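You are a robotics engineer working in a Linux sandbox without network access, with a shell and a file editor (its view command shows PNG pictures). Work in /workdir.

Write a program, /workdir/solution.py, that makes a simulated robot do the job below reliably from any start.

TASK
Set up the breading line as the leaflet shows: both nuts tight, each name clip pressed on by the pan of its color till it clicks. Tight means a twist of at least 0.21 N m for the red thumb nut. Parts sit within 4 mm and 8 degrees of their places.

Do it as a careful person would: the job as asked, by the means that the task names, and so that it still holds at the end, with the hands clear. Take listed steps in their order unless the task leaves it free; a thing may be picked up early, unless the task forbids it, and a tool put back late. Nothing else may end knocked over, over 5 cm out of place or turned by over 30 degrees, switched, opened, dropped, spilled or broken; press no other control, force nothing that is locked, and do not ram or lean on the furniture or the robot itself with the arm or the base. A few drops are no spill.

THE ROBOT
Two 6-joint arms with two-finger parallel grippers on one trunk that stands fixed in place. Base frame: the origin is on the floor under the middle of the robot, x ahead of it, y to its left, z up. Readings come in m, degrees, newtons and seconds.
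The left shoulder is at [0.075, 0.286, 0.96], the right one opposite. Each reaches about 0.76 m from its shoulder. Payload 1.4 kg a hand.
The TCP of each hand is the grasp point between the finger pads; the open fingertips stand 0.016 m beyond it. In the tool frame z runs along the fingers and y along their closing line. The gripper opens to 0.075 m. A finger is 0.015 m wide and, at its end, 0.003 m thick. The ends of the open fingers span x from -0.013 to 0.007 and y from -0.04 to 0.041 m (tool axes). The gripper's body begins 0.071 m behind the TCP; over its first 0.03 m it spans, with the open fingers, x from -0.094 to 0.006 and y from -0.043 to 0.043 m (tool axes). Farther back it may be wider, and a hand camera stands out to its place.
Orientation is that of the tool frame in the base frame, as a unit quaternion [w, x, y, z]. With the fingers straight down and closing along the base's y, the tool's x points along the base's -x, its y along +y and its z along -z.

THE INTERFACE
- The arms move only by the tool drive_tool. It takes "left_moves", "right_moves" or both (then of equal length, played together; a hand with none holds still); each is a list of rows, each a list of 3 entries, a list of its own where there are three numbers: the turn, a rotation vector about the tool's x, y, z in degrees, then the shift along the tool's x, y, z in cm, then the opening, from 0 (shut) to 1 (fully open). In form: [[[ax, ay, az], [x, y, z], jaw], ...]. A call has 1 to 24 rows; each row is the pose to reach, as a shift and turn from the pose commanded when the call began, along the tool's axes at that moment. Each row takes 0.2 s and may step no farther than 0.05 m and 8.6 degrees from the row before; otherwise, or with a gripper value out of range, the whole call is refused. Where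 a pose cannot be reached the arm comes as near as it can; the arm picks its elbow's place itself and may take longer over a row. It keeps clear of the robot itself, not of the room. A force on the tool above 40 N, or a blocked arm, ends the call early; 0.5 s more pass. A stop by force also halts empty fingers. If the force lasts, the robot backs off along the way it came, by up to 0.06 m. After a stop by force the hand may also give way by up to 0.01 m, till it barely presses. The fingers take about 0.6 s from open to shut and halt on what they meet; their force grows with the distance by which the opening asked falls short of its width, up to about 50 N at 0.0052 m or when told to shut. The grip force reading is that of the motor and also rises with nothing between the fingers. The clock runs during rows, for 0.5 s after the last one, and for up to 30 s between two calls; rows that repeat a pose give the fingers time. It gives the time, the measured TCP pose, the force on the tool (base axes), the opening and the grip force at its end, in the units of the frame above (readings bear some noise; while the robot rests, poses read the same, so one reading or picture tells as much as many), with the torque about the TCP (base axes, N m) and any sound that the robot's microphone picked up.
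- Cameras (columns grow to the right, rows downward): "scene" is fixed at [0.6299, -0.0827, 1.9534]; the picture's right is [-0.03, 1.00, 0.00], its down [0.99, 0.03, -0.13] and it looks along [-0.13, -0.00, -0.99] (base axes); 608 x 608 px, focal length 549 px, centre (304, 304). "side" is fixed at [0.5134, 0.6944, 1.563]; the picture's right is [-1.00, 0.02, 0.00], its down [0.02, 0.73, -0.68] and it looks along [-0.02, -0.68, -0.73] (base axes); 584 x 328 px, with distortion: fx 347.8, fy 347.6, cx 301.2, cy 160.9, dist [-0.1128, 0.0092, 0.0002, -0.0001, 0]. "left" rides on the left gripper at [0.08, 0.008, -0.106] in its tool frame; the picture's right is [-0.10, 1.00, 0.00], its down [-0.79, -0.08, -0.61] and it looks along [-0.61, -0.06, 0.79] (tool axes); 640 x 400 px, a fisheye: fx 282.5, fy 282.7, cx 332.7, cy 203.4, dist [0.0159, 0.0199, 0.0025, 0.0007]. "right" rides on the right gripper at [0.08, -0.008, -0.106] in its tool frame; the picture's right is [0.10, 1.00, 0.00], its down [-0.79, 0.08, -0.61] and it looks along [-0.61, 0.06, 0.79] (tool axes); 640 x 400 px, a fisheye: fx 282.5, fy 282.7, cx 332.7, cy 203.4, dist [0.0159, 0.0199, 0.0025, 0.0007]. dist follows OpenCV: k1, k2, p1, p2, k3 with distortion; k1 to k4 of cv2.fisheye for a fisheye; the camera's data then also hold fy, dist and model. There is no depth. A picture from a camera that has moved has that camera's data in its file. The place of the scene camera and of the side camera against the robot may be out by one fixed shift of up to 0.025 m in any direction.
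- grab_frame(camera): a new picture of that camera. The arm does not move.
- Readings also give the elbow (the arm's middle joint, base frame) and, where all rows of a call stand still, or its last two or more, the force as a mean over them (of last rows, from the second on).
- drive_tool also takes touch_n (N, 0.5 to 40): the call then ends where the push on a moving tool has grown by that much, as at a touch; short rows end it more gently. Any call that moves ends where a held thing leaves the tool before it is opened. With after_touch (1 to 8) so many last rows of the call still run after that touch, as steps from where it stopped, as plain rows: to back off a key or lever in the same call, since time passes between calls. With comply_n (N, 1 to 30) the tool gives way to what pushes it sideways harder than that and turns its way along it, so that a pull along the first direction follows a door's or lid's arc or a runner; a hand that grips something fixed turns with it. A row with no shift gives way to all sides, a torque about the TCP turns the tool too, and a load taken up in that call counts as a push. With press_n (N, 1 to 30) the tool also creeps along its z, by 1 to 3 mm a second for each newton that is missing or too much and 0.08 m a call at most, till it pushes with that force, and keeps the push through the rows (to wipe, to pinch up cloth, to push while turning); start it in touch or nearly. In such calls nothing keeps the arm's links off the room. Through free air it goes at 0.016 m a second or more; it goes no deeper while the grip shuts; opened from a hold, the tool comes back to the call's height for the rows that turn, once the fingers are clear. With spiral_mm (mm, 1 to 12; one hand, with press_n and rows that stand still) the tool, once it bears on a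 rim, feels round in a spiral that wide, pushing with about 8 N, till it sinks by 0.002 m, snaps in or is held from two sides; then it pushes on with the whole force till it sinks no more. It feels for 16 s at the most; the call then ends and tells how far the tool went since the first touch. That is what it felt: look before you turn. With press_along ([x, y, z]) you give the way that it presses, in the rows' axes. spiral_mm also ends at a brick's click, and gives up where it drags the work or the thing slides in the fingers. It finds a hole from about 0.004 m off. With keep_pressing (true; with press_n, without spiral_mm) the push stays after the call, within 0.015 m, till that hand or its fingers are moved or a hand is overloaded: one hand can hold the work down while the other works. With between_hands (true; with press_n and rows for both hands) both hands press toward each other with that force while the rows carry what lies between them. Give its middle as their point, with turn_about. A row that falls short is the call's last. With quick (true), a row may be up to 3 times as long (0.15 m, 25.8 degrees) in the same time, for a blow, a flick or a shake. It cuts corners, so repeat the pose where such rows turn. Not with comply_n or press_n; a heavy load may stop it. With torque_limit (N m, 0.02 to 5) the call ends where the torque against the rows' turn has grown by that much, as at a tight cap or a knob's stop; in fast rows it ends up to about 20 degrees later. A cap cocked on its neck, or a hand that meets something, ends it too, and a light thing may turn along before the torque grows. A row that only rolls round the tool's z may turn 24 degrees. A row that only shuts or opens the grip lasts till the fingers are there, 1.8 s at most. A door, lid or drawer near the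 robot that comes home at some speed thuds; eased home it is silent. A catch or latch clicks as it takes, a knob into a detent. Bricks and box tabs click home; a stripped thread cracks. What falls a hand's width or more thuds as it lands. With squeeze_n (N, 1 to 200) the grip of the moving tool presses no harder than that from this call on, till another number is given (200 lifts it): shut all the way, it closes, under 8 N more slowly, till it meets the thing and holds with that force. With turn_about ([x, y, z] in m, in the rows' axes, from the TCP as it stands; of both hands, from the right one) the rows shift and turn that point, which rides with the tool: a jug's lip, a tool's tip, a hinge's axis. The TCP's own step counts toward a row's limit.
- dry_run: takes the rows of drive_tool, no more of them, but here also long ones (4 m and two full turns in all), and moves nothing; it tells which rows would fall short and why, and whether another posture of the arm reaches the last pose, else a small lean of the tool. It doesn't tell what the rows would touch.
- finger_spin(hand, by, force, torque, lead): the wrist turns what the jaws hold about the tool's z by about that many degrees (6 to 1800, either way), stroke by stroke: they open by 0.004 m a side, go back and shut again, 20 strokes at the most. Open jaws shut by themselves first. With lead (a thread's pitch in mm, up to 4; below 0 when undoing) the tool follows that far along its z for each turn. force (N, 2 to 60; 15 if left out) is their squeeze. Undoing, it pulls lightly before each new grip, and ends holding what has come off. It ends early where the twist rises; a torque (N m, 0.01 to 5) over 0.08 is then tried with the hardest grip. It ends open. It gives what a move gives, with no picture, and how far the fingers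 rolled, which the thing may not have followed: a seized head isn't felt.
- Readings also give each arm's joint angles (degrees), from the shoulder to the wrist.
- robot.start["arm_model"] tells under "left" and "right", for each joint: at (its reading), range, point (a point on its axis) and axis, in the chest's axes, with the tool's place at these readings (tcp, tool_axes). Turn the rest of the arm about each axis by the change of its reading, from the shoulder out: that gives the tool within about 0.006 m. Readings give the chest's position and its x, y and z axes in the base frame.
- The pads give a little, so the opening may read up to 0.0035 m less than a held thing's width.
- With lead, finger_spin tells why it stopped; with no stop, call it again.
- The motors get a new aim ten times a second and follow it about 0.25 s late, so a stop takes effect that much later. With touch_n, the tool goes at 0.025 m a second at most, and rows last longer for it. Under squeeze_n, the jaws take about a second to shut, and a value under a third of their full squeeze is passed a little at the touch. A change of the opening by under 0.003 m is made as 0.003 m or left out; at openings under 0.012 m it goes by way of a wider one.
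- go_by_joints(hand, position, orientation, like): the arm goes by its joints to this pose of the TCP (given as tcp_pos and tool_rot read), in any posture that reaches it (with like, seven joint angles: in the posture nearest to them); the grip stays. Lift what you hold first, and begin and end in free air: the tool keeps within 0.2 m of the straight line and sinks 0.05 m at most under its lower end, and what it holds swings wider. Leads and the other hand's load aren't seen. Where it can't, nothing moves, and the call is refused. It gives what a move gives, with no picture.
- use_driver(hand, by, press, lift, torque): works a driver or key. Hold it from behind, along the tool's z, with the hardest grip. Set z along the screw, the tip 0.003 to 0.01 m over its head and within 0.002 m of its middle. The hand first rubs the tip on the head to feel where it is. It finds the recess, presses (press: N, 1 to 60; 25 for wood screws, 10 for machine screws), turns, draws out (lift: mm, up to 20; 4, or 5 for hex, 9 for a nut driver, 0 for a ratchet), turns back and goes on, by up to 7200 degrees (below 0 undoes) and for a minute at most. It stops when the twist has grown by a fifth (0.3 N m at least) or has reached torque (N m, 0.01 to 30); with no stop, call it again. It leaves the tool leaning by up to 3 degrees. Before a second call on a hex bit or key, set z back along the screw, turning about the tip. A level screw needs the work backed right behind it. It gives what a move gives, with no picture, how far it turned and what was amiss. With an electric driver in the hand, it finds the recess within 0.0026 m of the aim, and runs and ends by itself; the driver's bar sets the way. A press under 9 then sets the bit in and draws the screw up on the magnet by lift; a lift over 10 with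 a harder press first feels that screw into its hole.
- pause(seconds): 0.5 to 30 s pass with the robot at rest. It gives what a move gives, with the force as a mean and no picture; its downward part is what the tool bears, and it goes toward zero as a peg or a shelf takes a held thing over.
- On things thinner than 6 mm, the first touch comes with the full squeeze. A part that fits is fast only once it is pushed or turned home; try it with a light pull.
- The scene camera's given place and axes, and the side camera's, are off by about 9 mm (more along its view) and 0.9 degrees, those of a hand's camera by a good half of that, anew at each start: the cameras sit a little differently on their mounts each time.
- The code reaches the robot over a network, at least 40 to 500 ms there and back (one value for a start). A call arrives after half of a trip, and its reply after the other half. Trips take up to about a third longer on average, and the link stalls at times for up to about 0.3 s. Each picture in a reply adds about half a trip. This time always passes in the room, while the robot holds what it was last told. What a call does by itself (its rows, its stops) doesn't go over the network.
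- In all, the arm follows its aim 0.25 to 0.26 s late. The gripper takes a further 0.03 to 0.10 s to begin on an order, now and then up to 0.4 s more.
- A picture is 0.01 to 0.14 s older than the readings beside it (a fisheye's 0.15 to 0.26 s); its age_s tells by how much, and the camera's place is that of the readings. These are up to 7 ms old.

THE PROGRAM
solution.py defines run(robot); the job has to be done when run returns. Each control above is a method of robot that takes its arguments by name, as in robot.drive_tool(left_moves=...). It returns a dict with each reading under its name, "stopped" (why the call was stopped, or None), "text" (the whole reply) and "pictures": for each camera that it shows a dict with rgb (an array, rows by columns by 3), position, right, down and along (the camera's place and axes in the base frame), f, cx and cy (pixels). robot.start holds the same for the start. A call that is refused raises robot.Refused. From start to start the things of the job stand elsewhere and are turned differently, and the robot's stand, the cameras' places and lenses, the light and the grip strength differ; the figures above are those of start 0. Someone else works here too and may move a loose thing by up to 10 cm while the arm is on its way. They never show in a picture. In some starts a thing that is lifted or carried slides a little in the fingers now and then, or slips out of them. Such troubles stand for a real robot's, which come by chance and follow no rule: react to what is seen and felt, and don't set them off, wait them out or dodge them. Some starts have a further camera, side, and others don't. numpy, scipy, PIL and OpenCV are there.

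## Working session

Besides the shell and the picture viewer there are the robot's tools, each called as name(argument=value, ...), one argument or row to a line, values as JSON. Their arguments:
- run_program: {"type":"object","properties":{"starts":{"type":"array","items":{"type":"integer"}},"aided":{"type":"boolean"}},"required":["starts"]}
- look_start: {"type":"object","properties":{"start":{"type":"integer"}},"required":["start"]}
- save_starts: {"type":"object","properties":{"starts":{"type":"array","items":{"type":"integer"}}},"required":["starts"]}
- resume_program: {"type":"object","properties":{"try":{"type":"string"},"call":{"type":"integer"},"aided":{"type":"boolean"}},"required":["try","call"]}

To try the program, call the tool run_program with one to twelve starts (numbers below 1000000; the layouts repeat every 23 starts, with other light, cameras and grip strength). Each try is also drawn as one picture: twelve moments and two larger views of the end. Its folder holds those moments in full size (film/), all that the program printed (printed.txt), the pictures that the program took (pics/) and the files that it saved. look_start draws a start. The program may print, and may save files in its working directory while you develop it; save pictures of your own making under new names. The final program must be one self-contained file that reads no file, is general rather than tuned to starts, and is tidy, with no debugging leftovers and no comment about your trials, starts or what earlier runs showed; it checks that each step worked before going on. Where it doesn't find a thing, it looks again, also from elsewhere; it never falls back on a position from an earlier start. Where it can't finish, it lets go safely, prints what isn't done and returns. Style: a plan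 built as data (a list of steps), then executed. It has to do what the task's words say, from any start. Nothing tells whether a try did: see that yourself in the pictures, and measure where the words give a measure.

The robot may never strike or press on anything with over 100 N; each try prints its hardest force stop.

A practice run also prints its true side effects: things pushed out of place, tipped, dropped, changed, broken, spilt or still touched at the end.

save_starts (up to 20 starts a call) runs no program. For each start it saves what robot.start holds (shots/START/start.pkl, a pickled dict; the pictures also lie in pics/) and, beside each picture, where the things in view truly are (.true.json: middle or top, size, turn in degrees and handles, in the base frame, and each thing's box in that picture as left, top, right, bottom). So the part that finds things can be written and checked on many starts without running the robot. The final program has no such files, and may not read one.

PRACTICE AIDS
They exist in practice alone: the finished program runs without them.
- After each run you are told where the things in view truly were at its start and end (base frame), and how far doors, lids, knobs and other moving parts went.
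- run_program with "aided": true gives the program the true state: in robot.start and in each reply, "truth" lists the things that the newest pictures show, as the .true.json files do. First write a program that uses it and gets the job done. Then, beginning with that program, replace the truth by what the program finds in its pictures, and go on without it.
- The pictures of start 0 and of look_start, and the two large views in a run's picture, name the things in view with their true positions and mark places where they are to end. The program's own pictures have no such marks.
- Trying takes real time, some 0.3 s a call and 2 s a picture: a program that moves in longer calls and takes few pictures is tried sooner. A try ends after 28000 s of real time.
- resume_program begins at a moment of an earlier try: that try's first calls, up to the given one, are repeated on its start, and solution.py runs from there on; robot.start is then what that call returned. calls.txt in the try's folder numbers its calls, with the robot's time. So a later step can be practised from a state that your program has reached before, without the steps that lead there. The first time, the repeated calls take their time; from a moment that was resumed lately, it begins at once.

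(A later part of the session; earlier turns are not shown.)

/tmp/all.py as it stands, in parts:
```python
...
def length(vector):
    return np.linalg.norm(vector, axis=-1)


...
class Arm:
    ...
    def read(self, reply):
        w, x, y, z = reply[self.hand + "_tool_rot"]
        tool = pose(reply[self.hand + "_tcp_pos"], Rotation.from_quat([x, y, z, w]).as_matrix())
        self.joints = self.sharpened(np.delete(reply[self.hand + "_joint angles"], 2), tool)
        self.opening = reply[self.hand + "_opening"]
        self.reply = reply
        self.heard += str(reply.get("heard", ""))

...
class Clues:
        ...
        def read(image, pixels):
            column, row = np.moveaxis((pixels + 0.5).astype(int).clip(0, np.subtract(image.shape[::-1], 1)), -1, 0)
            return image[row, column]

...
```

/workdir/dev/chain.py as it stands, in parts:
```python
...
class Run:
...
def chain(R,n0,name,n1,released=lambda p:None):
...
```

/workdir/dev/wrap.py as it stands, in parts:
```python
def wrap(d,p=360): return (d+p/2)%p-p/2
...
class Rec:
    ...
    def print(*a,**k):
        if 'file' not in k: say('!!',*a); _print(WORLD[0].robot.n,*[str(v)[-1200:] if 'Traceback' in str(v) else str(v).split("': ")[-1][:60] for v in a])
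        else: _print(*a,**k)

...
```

```bash
cd /workdir && cat > dev/t_tw2.py <<'E'
exec(open('/workdir/dev/chain.py').read())
for t in sys.argv[1:]:
    R=Run(t)
    spans=[]
    for l in R.trace:
        m=re.match(r' *(\d+) +\d+s screw_down (nut \d)',l)
        if m: cur=(int(m[1]),m[2])
        m=re.match(r' *(\d+) +\d+s +screw_down -> (nut \d) \((\S+) (\S+)',l)
        if m: spans.append((cur[0],int(m[1]),m[2],float(m[3])))
    for name in('nut 1','nut 2'):
        rows=[]
        for n0,n1,nm,x in spans:
            if nm!=name: continue
            for n in range(n0+1,n1):
                f,k,d=R.log[n]
                if f!='drive_tool': continue
                h='left' if 'left_moves' in k else 'right'
                if 'squeeze_n' in R.log[n-1][1]:
                    T=d.get('truth') or []
                    c=[o for o in T if o['name']=='red thumb nut']
                    if not c: continue
                    o=min(c,key=lambda o:length(np.array(o['centre'][:2])-d[h+'_tcp_pos'][:2]))
                    w,x_,y,z=d[h+'_tool_rot']; Rm=Rotation.from_quat([x_,y,z,w]).as_matrix()
                    rows.append((n,o['yaw'],o['centre'][2],d[h+'_torque'][2],d[h+'_grasp_force'],d[h+'_opening'],np.degrees(np.arccos(-Rm[2,2])),d[h+'_ft_force']))
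        print(t,name)
        for a,b in list(zip(rows,rows[1:]))[-(22 if t.endswith('357') else 13 if t.endswith('360') else 8):]:
            print('  %d dyaw %6.1f z %.4f tw %.2f grip %.0f open %.1f pitch %.0f'%(b[0],wrap(b[1]-a[1]),b[2],b[3],b[4],b[5]*1e3,b[6]),b[7])
E
OMP_NUM_THREADS=1 python dev/t_tw2.py 056_start357 056_start360 056_start350 2>&1 | cut -c1-120
```

```text
056_start357 nut 1
  491 dyaw  -61.0 z 0.8150 tw 0.09 grip 25 open 26.4 pitch 36 [6.5, 0.2, -2.3]
  497 dyaw  -59.0 z 0.8150 tw 0.12 grip 24 open 26.2 pitch 36 [5.9, 0.7, -0.6]
  503 dyaw  -61.0 z 0.8150 tw 0.09 grip 24 open 26.2 pitch 36 [5.5, 0.0, -0.4]
  509 dyaw  -60.0 z 0.8150 tw 0.11 grip 25 open 26.2 pitch 36 [5.9, 0.6, -0.7]
  515 dyaw  -60.0 z 0.8140 tw 0.11 grip 24 open 26.2 pitch 36 [6.8, 0.8, 0.0]
  521 dyaw  -60.0 z 0.8140 tw 0.10 grip 25 open 26.2 pitch 36 [5.4, 1.0, 0.1]
  527 dyaw  -60.0 z 0.8140 tw 0.09 grip 25 open 26.2 pitch 36 [6.1, 0.5, -0.2]
  533 dyaw  -60.0 z 0.8140 tw 0.09 grip 24 open 26.2 pitch 36 [5.9, 0.9, 0.7]
  539 dyaw  -60.0 z 0.8140 tw 0.09 grip 24 open 26.2 pitch 36 [6.9, 1.1, 0.7]
  545 dyaw  -60.0 z 0.8130 tw 0.11 grip 25 open 26.2 pitch 36 [6.5, 0.0, -1.3]
  551 dyaw  -60.0 z 0.8130 tw 0.11 grip 25 open 26.2 pitch 36 [6.8, 0.6, 0.5]
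  557 dyaw  -59.0 z 0.8130 tw 0.11 grip 25 open 26.2 pitch 36 [5.0, 0.3, 0.0]
  563 dyaw  -61.0 z 0.8130 tw 0.12 grip 24 open 26.2 pitch 36 [5.7, 1.2, -0.9]
  577 dyaw  -59.0 z 0.8130 tw 0.13 grip 24 open 26.2 pitch 36 [5.6, 0.5, -0.1]
  583 dyaw  -60.0 z 0.8120 tw 0.10 grip 25 open 26.2 pitch 36 [6.4, 0.9, -0.9]
  589 dyaw  -61.0 z 0.8120 tw 0.12 grip 25 open 26.2 pitch 36 [6.5, 0.2, 0.7]
  595 dyaw  -59.0 z 0.8120 tw 0.28 grip 25 open 26.2 pitch 36 [6.7, 0.4, 0.6]
  600 dyaw  -15.0 z 0.8120 tw 0.39 grip 30 open 26.8 pitch 36 [5.5, -1.0, -0.5]
  604 dyaw   -5.0 z 0.8120 tw 0.66 grip 39 open 26.4 pitch 36 [6.2, -1.0, -1.2]
  608 dyaw   -4.0 z 0.8120 tw 0.45 grip 51 open 26.0 pitch 36 [6.3, -0.9, -0.5]
  612 dyaw   -1.0 z 0.8120 tw 0.42 grip 51 open 26.0 pitch 36 [6.5, -0.4, -1.3]
  616 dyaw    0.0 z 0.8120 tw 0.42 grip 51 open 26.0 pitch 36 [7.6, 0.0, -1.5]
056_start357 nut 2
  801 dyaw  -53.0 z 0.8120 tw 0.07 grip 25 open 26.2 pitch 36 [-10.2, 3.9, 0.4]
  805 dyaw  -54.0 z 0.8120 tw 0.15 grip 25 open 26.4 pitch 35 [-8.2, 2.4, -0.5]
  809 dyaw  -20.0 z 0.8120 tw 0.20 grip 28 open 27.0 pitch 35 [-5.1, 2.3, 1.9]
  813 dyaw   -3.0 z 0.8120 tw 0.61 grip 30 open 26.4 pitch 35 [-10.0, 2.1, 0.3]
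  817 dyaw   -6.0 z 0.8120 tw 0.39 grip 38 open 26.2 pitch 35 [-9.2, 1.8, -0.4]
  821 dyaw   -1.0 z 0.8120 tw 0.35 grip 51 open 26.2 pitch 35 [-10.2, 2.7, 1.1]
  825 dyaw   -1.0 z 0.8120 tw 0.18 grip 51 open 26.2 pitch 35 [-4.7, 2.1, 2.3]
  829 dyaw   -1.0 z 0.8120 tw 0.30 grip 51 open 26.2 pitch 35 [-9.3, 2.0, 1.0]
  833 dyaw    0.0 z 0.8120 tw 0.23 grip 51 open 26.2 pitch 35 [-5.2, 2.0, 2.5]
  837 dyaw    0.0 z 0.8120 tw 0.28 grip 51 open 26.2 pitch 35 [-9.6, 2.4, 0.1]
  852 dyaw    0.0 z 0.8120 tw 0.23 grip 51 open 26.2 pitch 35 [-9.9, 2.3, 1.0]
  856 dyaw   -1.0 z 0.8120 tw 0.21 grip 51 open 26.4 pitch 35 [-9.4, 2.3, 0.7]
  860 dyaw    0.0 z 0.8120 tw 0.26 grip 51 open 26.2 pitch 35 [-10.1, 2.8, -1.2]
  864 dyaw    0.0 z 0.8120 tw 0.29 grip 51 open 26.4 pitch 35 [-9.0, 2.8, 1.0]
  868 dyaw    0.0 z 0.8120 tw 0.24 grip 51 open 26.4 pitch 35 [-10.1, 2.9, -0.4]
  872 dyaw   -1.0 z 0.8120 tw 0.32 grip 51 open 26.4 pitch 35 [-9.3, 3.7, 0.3]
  876 dyaw    0.0 z 0.8120 tw 0.29 grip 51 open 26.4 pitch 35 [-10.5, 3.2, 0.1]
  880 dyaw    0.0 z 0.8120 tw 0.28 grip 51 open 26.4 pitch 35 [-9.8, 2.7, 0.3]
  884 dyaw   -1.0 z 0.8120 tw 0.34 grip 51 open 26.4 pitch 35 [-10.1, 3.0, 0.9]
  888 dyaw    0.0 z 0.8120 tw 0.29 grip 51 open 26.4 pitch 35 [-10.3, 2.9, 0.6]
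  892 dyaw    0.0 z 0.8120 tw 0.34 grip 51 open 26.6 pitch 35 [-10.3, 2.7, 0.0]
  896 dyaw    0.0 z 0.8120 tw 0.31 grip 51 open 26.6 pitch 35 [-9.5, 1.9, 0.5]
056_start360 nut 1
  636 dyaw  -46.0 z 0.8130 tw 0.10 grip 21 open 26.7 pitch 35 [8.1, 1.5, -0.2]
  640 dyaw  -49.0 z 0.8130 tw 0.08 grip 21 open 26.7 pitch 35 [7.6, 1.5, -1.0]
  644 dyaw  -47.0 z 0.8130 tw 0.10 grip 21 open 27.0 pitch 35 [7.7, 2.8, -0.4]
  648 dyaw  -48.0 z 0.8130 tw 0.12 grip 21 open 26.5 pitch 35 [8.7, 2.7, -2.0]
  652 dyaw  -48.0 z 0.8130 tw 0.13 grip 20 open 27.0 pitch 35 [7.0, 2.6, -1.0]
  656 dyaw  -48.0 z 0.8130 tw 0.11 grip 20 open 26.7 pitch 35 [7.5, 2.1, -4.7]
  660 dyaw  -47.0 z 0.8120 tw 0.10 grip 21 open 27.0 pitch 35 [9.8, 2.7, -1.0]
  664 dyaw  -47.0 z 0.8120 tw 0.06 grip 21 open 27.0 pitch 35 [6.2, 1.8, -2.5]
  668 dyaw  -49.0 z 0.8120 tw 0.08 grip 22 open 26.7 pitch 34 [9.9, 3.0, -2.1]
  672 dyaw  -28.0 z 0.8120 tw 0.53 grip 20 open 26.5 pitch 35 [9.4, 1.7, -1.1]
  676 dyaw   -9.0 z 0.8120 tw 0.30 grip 32 open 26.7 pitch 35 [8.3, 1.5, -1.8]
  680 dyaw   -1.0 z 0.8120 tw 0.55 grip 32 open 26.2 pitch 37 [8.7, 2.7, -1.9]
  695 dyaw  -16.0 z 0.8120 tw 0.78 grip 45 open 26.5 pitch 35 [10.5, 2.0, -1.7]
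056_start360 nut 2
  882 dyaw  -55.0 z 0.8120 tw 0.07 grip 23 open 26.7 pitch 33 [-11.1, 2.0, 0.8]
  886 dyaw  -54.0 z 0.8120 tw 0.12 grip 21 open 26.7 pitch 33 [-6.4, -0.2, 0.0]
  890 dyaw  -11.0 z 0.8120 tw 0.19 grip 23 open 26.7 pitch 34 [-6.8, -0.4, 0.5]
  894 dyaw  -10.0 z 0.8120 tw 0.48 grip 34 open 26.7 pitch 34 [-5.2, -0.8, -0.3]
  898 dyaw    0.0 z 0.8120 tw 0.46 grip 34 open 26.7 pitch 34 [-10.8, -0.2, -0.1]
  902 dyaw  -11.0 z 0.8120 tw 0.27 grip 46 open 26.5 pitch 34 [-0.5, -1.3, 2.5]
  906 dyaw    0.0 z 0.8120 tw 0.34 grip 57 open 26.5 pitch 34 [-8.5, -0.4, 0.3]
  910 dyaw    0.0 z 0.8120 tw 0.29 grip 57 open 26.2 pitch 33 [-8.8, 0.8, 1.7]
  914 dyaw   -1.0 z 0.8120 tw 0.27 grip 57 open 26.5 pitch 34 [-9.8, -0.6, 0.6]
  918 dyaw   -1.0 z 0.8120 tw 0.27 grip 57 open 26.5 pitch 34 [-10.2, -0.6, 0.5]
  930 dyaw    0.0 z 0.8120 tw 0.28 grip 57 open 26.5 pitch 34 [-5.3, 0.2, 3.1]
  934 dyaw    0.0 z 0.8120 tw 0.31 grip 57 open 26.5 pitch 33 [-9.6, 0.0, 0.6]
  938 dyaw   -1.0 z 0.8120 tw 0.39 grip 58 open 26.5 pitch 33 [-8.1, 0.6, 1.1]
056_start350 nut 1
  651 dyaw  -47.0 z 0.8120 tw 0.05 grip 26 open 26.5 pitch 38 [-12.5, -0.4, 0.7]
  655 dyaw  -49.0 z 0.8120 tw 0.04 grip 24 open 27.1 pitch 38 [-10.0, -1.0, 1.4]
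  659 dyaw  -45.0 z 0.8120 tw 0.03 grip 22 open 26.8 pitch 38 [-4.8, -1.2, 2.3]
  663 dyaw  -51.0 z 0.8120 tw 0.09 grip 26 open 26.7 pitch 38 [-5.8, -0.9, 1.4]
  667 dyaw  -21.0 z 0.8120 tw 0.38 grip 28 open 26.9 pitch 39 [-11.4, -1.8, 1.3]
  722 dyaw   -3.0 z 0.8120 tw 0.38 grip 33 open 26.9 pitch 31 [-3.7, -1.4, 3.0]
  726 dyaw   -5.0 z 0.8120 tw 0.57 grip 42 open 26.5 pitch 31 [-13.4, -1.6, 0.6]
  730 dyaw   -6.0 z 0.8120 tw 0.52 grip 52 open 25.7 pitch 32 [-11.9, -3.5, -0.5]
056_start350 nut 2
  949 dyaw  -35.0 z 0.8120 tw 0.06 grip 25 open 26.4 pitch 32 [11.2, 4.4, -3.9]
  953 dyaw  -35.0 z 0.8120 tw 0.13 grip 26 open 26.8 pitch 31 [10.5, 4.3, -3.1]
  957 dyaw  -36.0 z 0.8120 tw 0.11 grip 22 open 27.1 pitch 31 [10.2, 5.0, -3.3]
  961 dyaw  -36.0 z 0.8120 tw 0.30 grip 21 open 26.9 pitch 31 [10.0, 4.0, -1.7]
  965 dyaw  -12.0 z 0.8120 tw 0.44 grip 30 open 26.4 pitch 31 [10.9, 3.5, -3.2]
  969 dyaw  -11.0 z 0.8120 tw 0.45 grip 41 open 26.8 pitch 31 [10.6, 3.3, -2.8]
  973 dyaw   -5.0 z 0.8120 tw 0.70 grip 52 open 26.7 pitch 31 [9.0, 1.9, -3.5]
  977 dyaw   -6.0 z 0.8120 tw 1.01 grip 52 open 26.4 pitch 32 [13.3, 3.0, -1.9]
```

```bash
cd /workdir && cp -r src /tmp/src_ctx16_start && cat src/a_geo.py src/b_shapes.py src/c_kin.py src/e_gripper.py
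```

```text
"""Sets up the breading line as its leaflet shows, with two soft arms and their cameras."""
import collections
import copy
import functools
import itertools

import cv2
import numpy as np
from numpy.linalg import inv as inverse
from scipy.linalg import block_diag
from scipy.ndimage import gaussian_filter
from scipy.spatial.transform import Rotation

MM = 0.001
DEG = np.pi / 180
TABLE = 0.74
EX, EY, EZ = np.eye(3)


# ---------------------------------------------------------------- geometry

def turn(vector):
    """The rotation matrix of a rotation vector in radians."""
    return cv2.Rodrigues(np.asarray(vector, float))[0]


def turn_vector(matrix):
    return Rotation.from_matrix(matrix).as_rotvec()


def rot_x(degrees):
    return turn(EX * degrees * DEG)


def rot_y(degrees):
    return turn(EY * degrees * DEG)


def rot_z(degrees):
    return turn(EZ * degrees * DEG)


def pose(position=(0, 0, 0), rotation=np.eye(3)):
    matrix = np.eye(4)
    matrix[:3, :3], matrix[:3, 3] = rotation, position
    return matrix


def flat_pose(x, y, yaw, z=TABLE):
    return pose((x, y, z), rot_z(yaw))


def apply(matrix, points):
    return np.asarray(points, float) @ matrix[:3, :3].T + matrix[:3, 3]


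def placed(poses, points):
    """The points at each of the poses."""
    return points @ np.swapaxes(poses[..., :3, :3], -1, -2) + poses[..., None, :3, 3]


def nudge(matrix, step):
    """The pose shifted by step[:3] and turned about its own origin by step[3:], in outer axes."""
    return pose(matrix[:3, 3] + step[:3], turn(step[3:]) @ matrix[:3, :3])


def raised(matrix, height):
    return pose(matrix[:3, 3] + EZ * height, matrix[:3, :3])


def gap(target, start):
    """The step that nudges start onto target."""
    return np.r_[target[:3, 3] - start[:3, 3], turn_vector(target[:3, :3] @ start[:3, :3].T)]


def yaw_of(matrix):
    return np.arctan2(matrix[1, 0], matrix[0, 0]) / DEG


def tilt_of(matrix):
    return np.arccos(np.clip(matrix[2, 2], -1, 1)) / DEG


def length(vector):
    return np.linalg.norm(vector, axis=-1)


def unit(vector):
    return vector / (length(vector)[..., None] + 1e-12)


def batched(function, items, size):
    """The function's results for a long array, which it takes in pieces to save memory."""
    return np.concatenate([function(items[first:first + size]) for first in range(0, len(items), size)])


# ---------------------------------------------------------------- shapes of the parts

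def ring(x, y, z, radius, count=32):
    angle = np.linspace(0, 2 * np.pi, count + 1)
    return np.c_[x + radius * np.cos(angle), y + radius * np.sin(angle), np.full(count + 1, z)]


def rounded(half_x, half_y, z, radius):
    """The four straight sides of a rectangle with rounded corners."""
    sides = [[(s * half_x, radius - half_y, z), (s * half_x, half_y - radius, z)] for s in (-1, 1)]
    return sides + [[(radius - half_x, s * half_y, z), (half_x - radius, s * half_y, z)] for s in (-1, 1)]


class Shape:
    """A rigid thing, given in mm: boxes (x0, x1, y0, y1, z0, z1) whose edges show, upright posts
    (x, y, radius, z0, z1), further lines, and blocks that only hide what lies behind them."""

    def __init__(self, boxes=(), posts=(), lines=(), blocks=(), spacing=2.0):
        self.posts = np.reshape(posts, (-1, 5)) * MM
        solids = np.reshape(list(boxes) + list(blocks), (-1, 3, 2)) * MM
        self.low, self.high = solids[:, :, 0], solids[:, :, 1]
        self.spacing = spacing * MM
        edges = [self._box_edges(box) for box in solids[:len(boxes)]]
        rims = [ring(x, y, z, radius) for x, y, radius, *ends in posts for z in ends]
        for line in list(lines) + rims:
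            line = np.array(line) * MM
            edges += [self._samples(a, b) for a, b in zip(line, line[1:])]
        self.points = np.vstack([points for points, _ in edges])
        self.steps = np.vstack([steps for _, steps in edges])
        self.bounds = np.array([self.points.min(0), self.points.max(0)])

    def _samples(self, start, end):
        count = max(1, round(float(length(end - start)) / self.spacing))
        step = (end - start) / count
        return start + np.outer(np.arange(count) + 0.5, step), np.tile(step, (count, 1))

    def _box_edges(self, box):
        """Samples of a box's edges, without those that lie flush with or inside other boxes."""
        points, steps = [], []
        for axis, side_a, side_b in itertools.product(range(3), (0, 1), (0, 1)):
            a, b = (axis + 1) % 3, (axis + 2) % 3
            ends = np.zeros((2, 3))
            ends[:, axis], ends[:, a], ends[:, b] = box[axis], box[a, side_a], box[b, side_b]
            along, step = self._samples(*ends)
            filled = sum(self.distance(along + 1e-4 * (i * np.eye(3)[a] + j * np.eye(3)[b])) < 0
                         for i in (-1, 1) for j in (-1, 1))
            points.append(along[filled == 1])
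            steps.append(step[filled == 1])
        return np.vstack(points), np.vstack(steps)

    def distance(self, points):
        """The distance of points from the solid, below zero inside it."""
        points = points[:, None]
        beyond = np.maximum(self.low - points, points - self.high)
        x, y, radius, bottom, top = self.posts.T
        radial = np.hypot(points[..., 0] - x, points[..., 1] - y) - radius
        axial = np.maximum(bottom - points[..., 2], points[..., 2] - top)
        parts = [length(np.maximum(b, 0)) + np.minimum(b.max(-1), 0)
                 for b in (beyond, np.stack([radial, axial], -1))]
        return np.hstack(parts).min(1)

    def edges(self, eye):
        """Edge samples and their steps, with the outlines of the posts as seen from eye."""
        points, steps = [self.points], [self.steps]
        for x, y, radius, bottom, top in self.posts:
            toward = eye[:2] - (x, y)
            spread = np.arccos(min(1.0, radius / length(toward)))
            for angle in np.arctan2(toward[1], toward[0]) + np.array([-spread, spread]):
                foot = np.array([x + radius * np.cos(angle), y + radius * np.sin(angle), bottom])
                along, step = self._samples(foot, foot + EZ * (top - bottom))
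                points.append(along)
                steps.append(step)
        return np.vstack(points), np.vstack(steps)

    def hides(self, eye, points, margin=-0.2 * MM):
        """Whether the solid, grown by margin, lies between eye and each of the points."""
        rays = points - eye
        rays[np.abs(rays) < 1e-9] = 1e-9
        hidden = np.zeros(len(points), bool)
        near = np.flatnonzero(crosses(eye, rays, self.bounds[:1] - 0.01, self.bounds[1:] + 0.01)[:, 0])
        rays = rays[near]
        hit = crosses(eye, rays, self.low - margin, self.high + margin).any(1)
        for x, y, radius, bottom, top in self.posts:
            spans = np.clip((np.array([[bottom - margin], [top + margin]]) - eye[2]) / rays[:, 2], 0, 1)
            first, last = spans.min(0), spans.max(0)
            offset = eye[:2] - (x, y)
            closest = np.clip(-(rays[:, :2] @ offset) / (rays[:, :2] ** 2).sum(1), first, last)
            hit |= (last > first) & (length(offset + closest[:, None] * rays[:, :2]) < radius + margin)
        hidden[near] = hit
        return hidden


def crosses(eye, rays, low, high):
    """For each ray from eye and each box, whether the ray enters the box before its own end."""
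    a, b = (low - eye) / rays[:, None], (high - eye) / rays[:, None]
    return np.maximum(np.minimum(a, b).max(-1), 0) < np.minimum(np.maximum(a, b).min(-1), 1)


# ---------------------------------------------------------------- kinematics of one arm

SIDE = {"left": 1.0, "right": -1.0}
FOOT = np.array([0.06, 0.3, 0.96])
UPPER_ARM, FOREARM, WRIST = 0.264, np.array([-0.06, 0, 0.245]), 0.074
HAND = np.array([0.044, 0, 0.1663])
JOINT_RANGE = np.array([[-148, 173], [-88, 118], [2, 175], [-88, 88], [2, 178], [-118, 118]], float)
FINGERS_DOWN = np.diag([-1.0, 1.0, -1.0])


def joint_frames(hand, joints):
    """The tool's pose at these joint angles, with a point on each joint's axis and that axis."""
    side = SIDE[hand]
    links = [(FOOT * (1, side, 1), -side * EZ), (0.02 * EX, EY), (UPPER_ARM * EZ, EY),
             (FOREARM, EY), (WRIST * EZ, -side * EX), (0 * EZ, -side * EZ)]
    point, rotation, points, axes = np.zeros(3), np.eye(3), [], []
    for (offset, axis), angle in zip(links, np.asarray(joints) - (0, 0, 0, 0, 90, 0)):
        point = point + rotation @ offset
        points.append(point)
        axes.append(rotation @ axis)
        rotation = rotation @ turn(axis * angle * DEG)
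    return pose(point + rotation @ HAND, rotation), np.array(points), np.array(axes)


def forward(hand, joints):
    return joint_frames(hand, joints)[0]


def tool_jacobian(hand, joints):
    """The tool's shift and turn for one degree of each joint."""
    tool, points, axes = joint_frames(hand, joints)
    return np.hstack([np.cross(axes, tool[:3, 3] - points), axes]).T * DEG


def backward(hand, tool):
    """The joint angles for tool poses (one or many), and how much of the arm's length is to spare."""
    side, rotation = SIDE[hand], tool[..., :3, :3]
    x, y, z = np.moveaxis(tool[..., :3, 3] - rotation @ HAND - FOOT * (1, side, 1), -1, 0)
    swing = np.arctan2(y, x)
    cos, sin = np.cos(swing)[..., None], np.sin(swing)[..., None]
    ahead = cos * rotation[..., 0, :] + sin * rotation[..., 1, :]
    across = cos * rotation[..., 1, :] - sin * rotation[..., 0, :]
    pitch = np.arctan2(ahead[..., 2], rotation[..., 2, 2]) % (2 * np.pi)
    out, up = np.hypot(x, y) - 0.02 - WRIST * np.sin(pitch), z - WRIST * np.cos(pitch)
    span, forearm = np.hypot(out, up), length(FOREARM)
    bend = np.arccos(np.clip((span ** 2 - UPPER_ARM ** 2 - forearm ** 2) / (2 * UPPER_ARM * forearm), -1, 1))
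    shoulder = np.arctan2(out, up) - np.arctan2(forearm * np.sin(bend), UPPER_ARM + forearm * np.cos(bend))
    elbow = bend + np.arctan2(-FOREARM[0], FOREARM[2])
    joints = [-side * swing, shoulder, elbow, pitch - shoulder - elbow,
              np.pi / 2 + side * np.arcsin(np.clip(across[..., 2], -1, 1)),
              -side * np.arctan2(across[..., 0], across[..., 1])]
    return np.stack(joints, -1) / DEG, UPPER_ARM + forearm - span


# ---------------------------------------------------------------- the gripper's own shape (tool axes)

FULL_OPENING = 0.075
FINGERTIP = 0.016
FINGER_FRONT = 6.8
# Cuts through a finger in mm: z, x of its back edge, y of its inner and its outer face from the pad.
FINGER_CUTS = np.array([[16, -5.6, -0.3, 2.8], [-10, -30, 1.1, 7.2], [-30, -46.2, 2.1, 15.6],
                        [-50, -85, 3.1, 24], [-66, -94, 3.1, 25]])
PALM = [(-94, 7), (-44, 44), (-101, -60)]
WRIST_BOX = [(-76, -12), (-32, 32), (-200, -101)]
CAMERA = [(68, 92), (-20, 20), (-118, -94)], [(0, 80), (-12, 12), (-125, -100)]


def finger_point(x, y, z, side, opening):
    return x, side * (y + opening / 2 / MM), z


def finger_edges(opening):
    """The edges of both fingers that the hand's own camera sees."""
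    outer = [(6.4, y, z) for z, _, _, y in FINGER_CUTS[:4]]
    inner = [(7, 3.1, -50), (6, -0.3, 16)] + [(x, y, z) for z, x, y, _ in FINGER_CUTS[:3]]
    end = [(6.7, 0.4, 16), (6.7, 2.2, 16)]
    return Shape(lines=[[finger_point(*point, side, opening) for point in line]
                        for side in (-1, 1) for line in (outer, inner, end)], spacing=1.5)


def gripper_pieces(opening):
    """The corners of convex pieces that make up the fingers and the palm."""
    pieces = [[finger_point(x, y, z, side, opening)
               for z, back, *faces in pair for x in (FINGER_FRONT, back) for y in faces]
              for side in (-1, 1) for pair in zip(FINGER_CUTS, FINGER_CUTS[1:])]
    return np.array(pieces + [list(itertools.product(*box)) for box in (PALM, WRIST_BOX)]) * MM


def fill(corners, count):
    """A grid of points through a piece with eight corners."""
    share = np.linspace([1, 0], [0, 1], count)
    return np.einsum("ai,bj,ck,ijkx->abcx", share, share, share, corners.reshape(2, 2, 2, 3)).reshape(-1, 3)


def mask_gripper(view, mount, opening):
    """Marks what the hand's own gripper covers in its camera's picture."""
    covered = np.zeros_like(view.usable)
    for corners in gripper_pieces(opening):
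        pixels = view.project(apply(inverse(mount), fill(corners, 4)))
        cv2.fillConvexPoly(covered, cv2.convexHull(pixels.round().astype(np.int32)), 1)
    view.usable &= 1 - cv2.dilate(covered, np.ones((7, 7), np.uint8))
```

```bash
cd /workdir && cat src/d_view.py; cat dev/sub.py; cat dev/smoke.py; awk 'length>120{print FILENAME":"FNR": "length}' src/*.py
```

```text
# ---------------------------------------------------------------- pictures and fitting shapes to them

EDGE_CONTRAST = 3.0
NEAR, NEAR_AND_FAR = (1,), (1, 3)


class View:
    """One picture with its camera's lens and stated pose."""

    def __init__(self, picture):
        self.rgb = np.ascontiguousarray(picture["rgb"])
        u, _, vt = np.linalg.svd(np.array([picture["right"], picture["down"], picture["along"]]).T)
        self.stated = pose(picture["position"], u @ vt)
        self.focal = np.array([picture["f"], picture.get("fy", picture["f"])])
        self.centre = np.array([picture["cx"], picture["cy"]])
        self.dist = picture.get("dist")
        self.fisheye = picture.get("model") == "fisheye"
        self.smooth = cv2.GaussianBlur(self.rgb.astype(np.float32), (0, 0), 0.6)
        self.usable = np.zeros(self.rgb.shape[:2], np.uint8)
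        self.usable[3:-3, 3:-3] = 1
        if self.fisheye:
            lit = (cv2.blur(self.smooth.max(-1), (5, 5)) > 14).astype(np.uint8)
            self.usable &= cv2.erode(lit, np.ones((7, 7), np.uint8))

    def project(self, points):
        """The pixels of points given in the camera's axes."""
        plane, depth = points[..., :2], points[..., 2:]
        if self.fisheye:
            radius = length(plane)[..., None] + 1e-12
            angle = np.arctan2(radius, depth)
            plane = plane / radius * angle * np.polyval([*self.dist[3::-1], 1], np.minimum(angle, 1.6) ** 2)
        else:
            plane = plane / np.maximum(depth, 1e-3)
            if self.dist is not None:
                square = np.minimum((plane ** 2).sum(-1, keepdims=True), 2.0)
                plane = plane * (1 + square * (self.dist[0] + square * self.dist[1]))
        return self.centre + self.focal * plane

    def shows(self, pixels):
        height, width = self.usable.shape
        column, row = np.clip(pixels + 0.5, 0, (width - 1, height - 1)).astype(int).T
        return self.usable[row, column].T > 0

    def sample(self, pixels):
        pixels = pixels.astype(np.float32)
        return cv2.remap(self.smooth, pixels[..., 0], pixels[..., 1], cv2.INTER_CUBIC,
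                         borderMode=cv2.BORDER_REPLICATE)

    def from_above(self, camera, grid):
        """The picture's colours at a grid of points, and where it shows them."""
        points = apply(inverse(camera), grid)
        pixels = self.project(points)
        return self.sample(pixels), self.shows(pixels) & (points[..., 2] > 0)

    def edge_profiles(self, pixels, normals, reach):
        """Offsets along each normal, and the strength (0 to 1) of an edge across it at each offset."""
        offsets = np.arange(-reach - 1, reach + 1.1, 0.5)
        line = pixels[:, None] + offsets[None, :, None] * normals[:, None]
        along = (normals[:, ::-1] * (1, -1))[:, None]
        colour = sum(self.sample(line + k * along) for k in (-2, -1, 0, 1, 2)) / 5
        slope = length(colour[:, 4:] - colour[:, :-4]) + length(colour[:, 3:-1] - colour[:, 1:-3])
        contrast = slope / np.sqrt(colour[:, 2:-2].mean(-1).clip(0) + 20)
        return offsets[2:-2], contrast ** 2 / (contrast ** 2 + EDGE_CONTRAST ** 2)


class Body:
    """A shape at a pose, with the doubt about that pose. It may ride on another body or on the camera.
    Rounded edges make a thing look a little smaller or larger than it is; its stretch takes that up."""

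    def __init__(self, name, shape, at, spread, carrier=None):
        self.name, self.shape, self.pose, self.carrier = name, shape, at, carrier
        self.stretch, self.cov = np.zeros(3), np.zeros((9, 9))
        self.doubt(spread)
        self.seen = self.matched = 0.0

    def doubt(self, deviations):
        """Sets the doubt about the pose, from standard deviations or a covariance."""
        self.cov[:6], self.cov[:, :6] = 0, 0
        self.cov[:6, :6] = np.diag(deviations ** 2) if deviations.ndim == 1 else deviations

    def move_to(self, at):
        """Sets the pose; the doubt about it turns along."""
        turned = at[:3, :3] @ self.pose[:3, :3].T
        turned = block_diag(turned, turned, np.eye(3))
        self.pose, self.cov = at, turned @ self.cov @ turned.T

    @property
    def agreement(self):
        return self.matched / max(self.seen, 1e-6)


def spread(shift, height, tilt, yaw):
    """Standard deviations of a pose, from mm and degrees."""
    return np.array([shift * MM, shift * MM, height * MM, tilt * DEG, tilt * DEG, yaw * DEG])


class Fit:
    """Moves a camera and bodies, within their covariances, till the bodies' edges lie on the picture's.
    Screens are further bodies that only hide what lies behind them."""

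    def __init__(self, view, camera, camera_cov, bodies, screens=()):
        self.view, self.bodies, self.screens = view, bodies, screens
        self.starts = [camera] + [body.pose for body in bodies]
        names = ["camera"] + [body.name for body in bodies]
        self.carriers = np.array([names.index(body.carrier) if body.carrier in names else -1 for body in bodies])
        self.prior = block_diag(camera_cov, np.zeros((3, 3)), *[body.cov for body in bodies])
        self.prior += 1e-14 * np.eye(len(self.prior))
        self.stiffness = inverse(self.prior)
        self.state = np.zeros(len(self.prior))
        self.cov = self.prior
        self.camera = camera

    def poses(self, state):
        poses = [nudge(start, step[:6]) for start, step in zip(self.starts, state.reshape(-1, 9))]
        return poses[0], [at if k < 0 else poses[k] @ inverse(self.starts[k]) @ at
                          for k, at in zip(self.carriers, poses[1:])]

    def choose_samples(self):
        """Keeps the edge samples that nothing hides."""
        camera, poses = self.poses(self.state)
        eye, into_camera = camera[:3, 3], inverse(camera)
        edges = [body.shape.edges(apply(inverse(at), eye)) for body, at in zip(self.bodies, poses)]
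        owner = np.concatenate([np.full(len(points), k) for k, (points, _) in enumerate(edges)])
        world = np.vstack([apply(at, points) for at, (points, _) in zip(poses, edges)])
        keep = np.flatnonzero(self.view.shows(self.view.project(apply(into_camera, world))))
        for body, at in [*zip(self.bodies, poses), *((body, body.pose) for body in self.screens)]:
            keep = keep[~body.shape.hides(apply(inverse(at), eye), apply(inverse(at), world[keep]))]
        self.owner = owner[keep]
        self.points = np.vstack([points for points, _ in edges])[keep]
        self.steps = np.vstack([steps for _, steps in edges])[keep]

    def linearise(self, state):
        """The samples' pixels, normals and weights, and how the state moves them along the normals."""
        camera, poses = self.poses(state)
        at = np.array(poses)[self.owner]
        stretches = state.reshape(-1, 9)[1:, 6:] + [body.stretch for body in self.bodies]
        arm = np.einsum("nij,nj->ni", at[:, :3, :3], self.points * (1 + stretches[self.owner]))
        sight = arm + at[:, :3, 3] - camera[:3, 3]
        pixels = self.view.project(sight @ camera[:3, :3])
        slopes = np.stack([self.view.project((sight + 1e-5 * axis) @ camera[:3, :3]) - pixels
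                           for axis in np.eye(3)], -1) / 1e-5
        along = np.einsum("nij,njk,nk->ni", slopes, at[:, :3, :3], self.steps)
        normals = unit(along[:, ::-1] * (1, -1))
        push = np.einsum("ni,nij->nj", normals, slopes)
        swell = np.einsum("ni,nij->nj", push, at[:, :3, :3]) * self.points
        jacobian = np.zeros((len(pixels), len(poses) + 1, 9))
        jacobian[np.arange(len(pixels)), self.owner + 1] = np.c_[push, np.cross(arm, push), swell]
        jacobian[:, 0, :6] = -np.c_[push, np.cross(sight, push)]
        for k in set(self.carriers) - {-1}:
            riding = self.carriers[self.owner] == k
            lever = sight[riding] + camera[:3, 3] - [camera, *poses][k][:3, 3]
            jacobian[riding, k, :6] += np.c_[push[riding], np.cross(lever, push[riding])]
        return pixels, normals, np.minimum(length(along) / 5, 1.0), jacobian.reshape(len(pixels), -1)

    def search(self, width, draws=3000, best=5):
        """The most promising of many states drawn from the prior, with the camera's doubt so many times wider."""
        pixels, normals, weight, jacobian = self.linearise(self.state)
        weight = weight / np.sqrt(np.bincount(self.owner, weight))[self.owner]
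        if width > 1:
            weight[self.carriers[self.owner] == 0] *= 1e-3
        random = np.random.default_rng(0)
        pick = random.random(len(weight)) < weight * 500 / weight.sum()
        pixels, normals, jacobian = pixels[pick], normals[pick], jacobian[pick]
        white = random.standard_normal((draws, len(self.state))) * random.uniform(0.3, 1.3, (draws, 1))
        white[:, :6] *= width
        white[:, 6:] /= width
        steps = white @ np.linalg.cholesky(self.prior).T
        shifts = steps @ jacobian.T
        reach = int(np.clip(np.percentile(np.abs(shifts), 99), 6, 70))
        _, strength = self.view.edge_profiles(pixels, normals, reach)
        blur = 1 + 2 * max(2, reach // 4)
        strength = cv2.blur(cv2.dilate(strength, np.ones((1, blur), np.uint8)), (blur, 1))
        index = np.clip((shifts + reach) * 2 + 0.5, 0, 4 * reach).astype(int)
        return self.state + steps[np.argsort(-strength[np.arange(len(pixels)), index].sum(1))[:best]]

    def settle(self, state, widths):
        """Pulls the samples onto nearby edges, from ever nearer by. Gives the state and its score."""
        for width in widths:
            pixels, normals, weight, jacobian = self.linearise(state)
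            offsets, strength = self.view.edge_profiles(pixels, normals, int(2 * width + 2))
            before, middle, after = strength[:, :-2], strength[:, 1:-1], strength[:, 2:]
            peaks = middle * ((middle > before) & (middle >= after))
            places = offsets[1:-1] + 0.25 * ((after - before) / (2 * middle - before - after + 1e-6)).clip(-1, 1)
            for _ in range(3):
                pull = peaks * np.exp(-0.5 * (places / width) ** 2)
                total = pull.sum(1)
                miss = (pull * places).sum(1) / (total + 1e-9)
                trust = weight * total / (total + 0.3) / max(width, 0.8) ** 2
                normal = (jacobian.T * trust) @ jacobian + self.stiffness
                step = np.linalg.solve(normal, jacobian.T @ (trust * miss) - self.stiffness @ state)
                state = state + step
                places = places - (jacobian @ step)[:, None]
        self.cov, self.weight = inverse(normal), weight
        self.match = (peaks * np.exp(-0.5 * places ** 2)).max(1)
        return state, weight @ self.match - 0.25 * state @ self.stiffness @ state

    def solve(self, searches=(), enough=1):
        """Does the fit, after searches of some widths unless enough of the samples match without them.
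        Writes the results to self.camera and the bodies."""
        self.choose_samples()
        if len(self.owner) >= 10:
            tries = [self.settle(self.state, (4, 2.5, 1.5))]
            if self.weight @ self.match < enough * self.weight.sum():
                tries += [self.settle(state, (6, 4, 2.5, 1.5)) for width in searches for state in self.search(width)]
            self.state = max(tries, key=lambda outcome: outcome[1])[0]
            self.choose_samples()
        for body in self.bodies:
            body.seen = body.matched = 0.0
        self.score = 0.0
        if len(self.owner) >= 10:
            self.state, self.score = self.settle(self.state, (2, 1.4, 1.0, 0.8))
            self.camera, poses = self.poses(self.state)
            for k, (body, at) in enumerate(zip(self.bodies, poses)):
                own, block = self.owner == k, slice(9 * k + 9, 9 * k + 18)
                body.pose, body.cov = at, self.cov[block, block].copy()
                body.stretch = body.stretch + self.state[block][6:]
                body.seen, body.matched = self.weight[own].sum(), self.weight[own] @ self.match[own]
        return self

    def blank_others(self, body):
        """Takes the other bodies' edges out of the picture, so that they lend this one no support."""
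        for k, other in enumerate(self.bodies):
            if other is not body and other.seen:
                ends = self.points[self.owner == k, None] + self.steps[self.owner == k, None] * [[-0.5], [0.5]]
                lines = self.view.project(apply(inverse(self.camera) @ other.pose, ends))
                cv2.polylines(self.view.usable, lines.round().astype(np.int32), False, 0, 2)


def sub(f,a,b):
    f='/workdir/'+(f if '/' in f else 'src/'+f+'.py'); s=open(f).read(); assert s.count(a)==1,(f,s.count(a),a); open(f,'w').write(s.replace(a,b))
def between(f,a,z,b):
    f='/workdir/'+(f if '/' in f else 'src/'+f+'.py'); s=open(f).read(); i=s.index(a); j=s.index(z,i) if z else len(s); open(f,'w').write(s[:i]+b+s[j:])
exec(open('/workdir/dev/offline.py').read())
class Sim:
    class Refused(Exception): pass
    def __init__(s,n):
        s.start=load(n); s.q={h:np.delete(s.start[h+'_joint angles'],2) for h in SIDE}; s.T={h:forward(h,s.q[h]) for h in SIDE}; s.o={h:.075 for h in SIDE}; s.t=0; s.width=0.02; s.n=0; s.tq=0
    def reply(s):
        d=dict(stopped=None,text='',heard='snap',time_s=s.t); s.n+=1
        for h in SIDE:
            T=forward(h,s.q[h]); x,y,z,w=Rotation.from_matrix(T[:3,:3]).as_quat()
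            d.update({h+'_tool_rot':[w,x,y,z],h+'_tcp_pos':T[:3,3],h+'_joint angles':np.insert(s.q[h],2,0),h+'_opening':s.o[h],h+'_torque':[0,0,s.tq],h+'_ft_force':[0,0,0]})
        return d
    def go_by_joints(s,**k): return s.reply()
    def drive_tool(s,**k):
        for h in SIDE:
            if h+'_moves' in k:
                r=k[h+'_moves']; T0=s.T[h]; b=FRICTION*np.random.uniform(.85,1.15,6)
                for row in r:
                    s.T[h]=T0@pose(np.array(row[1])/100,turn(np.array(row[0])*DEG)); c=backward(h,s.T[h])[0]-DROOP; w=b+LOADED_FRICTION*SHOULDER*np.sin(c.clip(0)*DEG); s.q[h]=np.clip(s.q[h],c-w,c+w)
                s.o[h]=r[-1][2]*.075 or s.width; s.t+=len(r)*.2+.8
        return s.reply()
def look(self,arm,target=None):
    self.robot.t+=.6
    for p in self.parts.values():
        p.seen=p.matched=20.
        if p.holder: p.pose=p.holder.tool@p.in_hand
    import types; return types.SimpleNamespace(blank_others=lambda b:None)
World.look=look; Part.refitted=lambda s,*a:s; World.survey_again=lambda s:None
_s=shut_on
def shut_on(arm,part,width,*k): arm.robot.width=width; arm.robot.tq=0.6*(len(part.twists)>28); _s(arm,part,width,*k)
held_fast=lambda *a:True
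_mv=move
def move(w,p,way,seat=None): print('  ',p.name,way.arm.hand,'%.0f'%way.cost,way.spot is None,end=';'); _mv(w,p,way,seat)
_tf=tow_frame
def tow_frame(w,t): _tf(w,t); print('tow',t.frames[-1][:2,3],w.frame.pose[:2,3])
for s in map(int,sys.argv[1:]):
    W0=truth_world(s); R=Sim(s); W=World(R); W.leaflet=W0.leaflet
    for n,p in W.parts.items(): p.pose=W0.parts[n].pose
    W.outline_table(); t0=time.time()
    for k in range(1,len(PLAN)): print(PLAN[k][0],carry_out(W,k),round(R.t),R.n,round(time.time()-t0))
src/g_parts.py:92: 122
src/g_parts.py:106: 130
src/g_parts.py:109: 129
src/k_choose.py:74: 129
src/k_choose.py:133: 127
src/k_choose.py:253: 131
src/l_handle.py:86: 127
src/l_handle.py:105: 121
src/l_handle.py:245: 122
src/l_handle.py:263: 123
src/l_handle.py:264: 121
src/l_handle.py:294: 126
src/m_plan.py:10: 121
src/m_plan.py:17: 123
src/m_plan.py:44: 127
src/m_plan.py:61: 130
src/m_plan.py:72: 128
src/m_plan.py:217: 130
src/m_plan.py:261: 122
```

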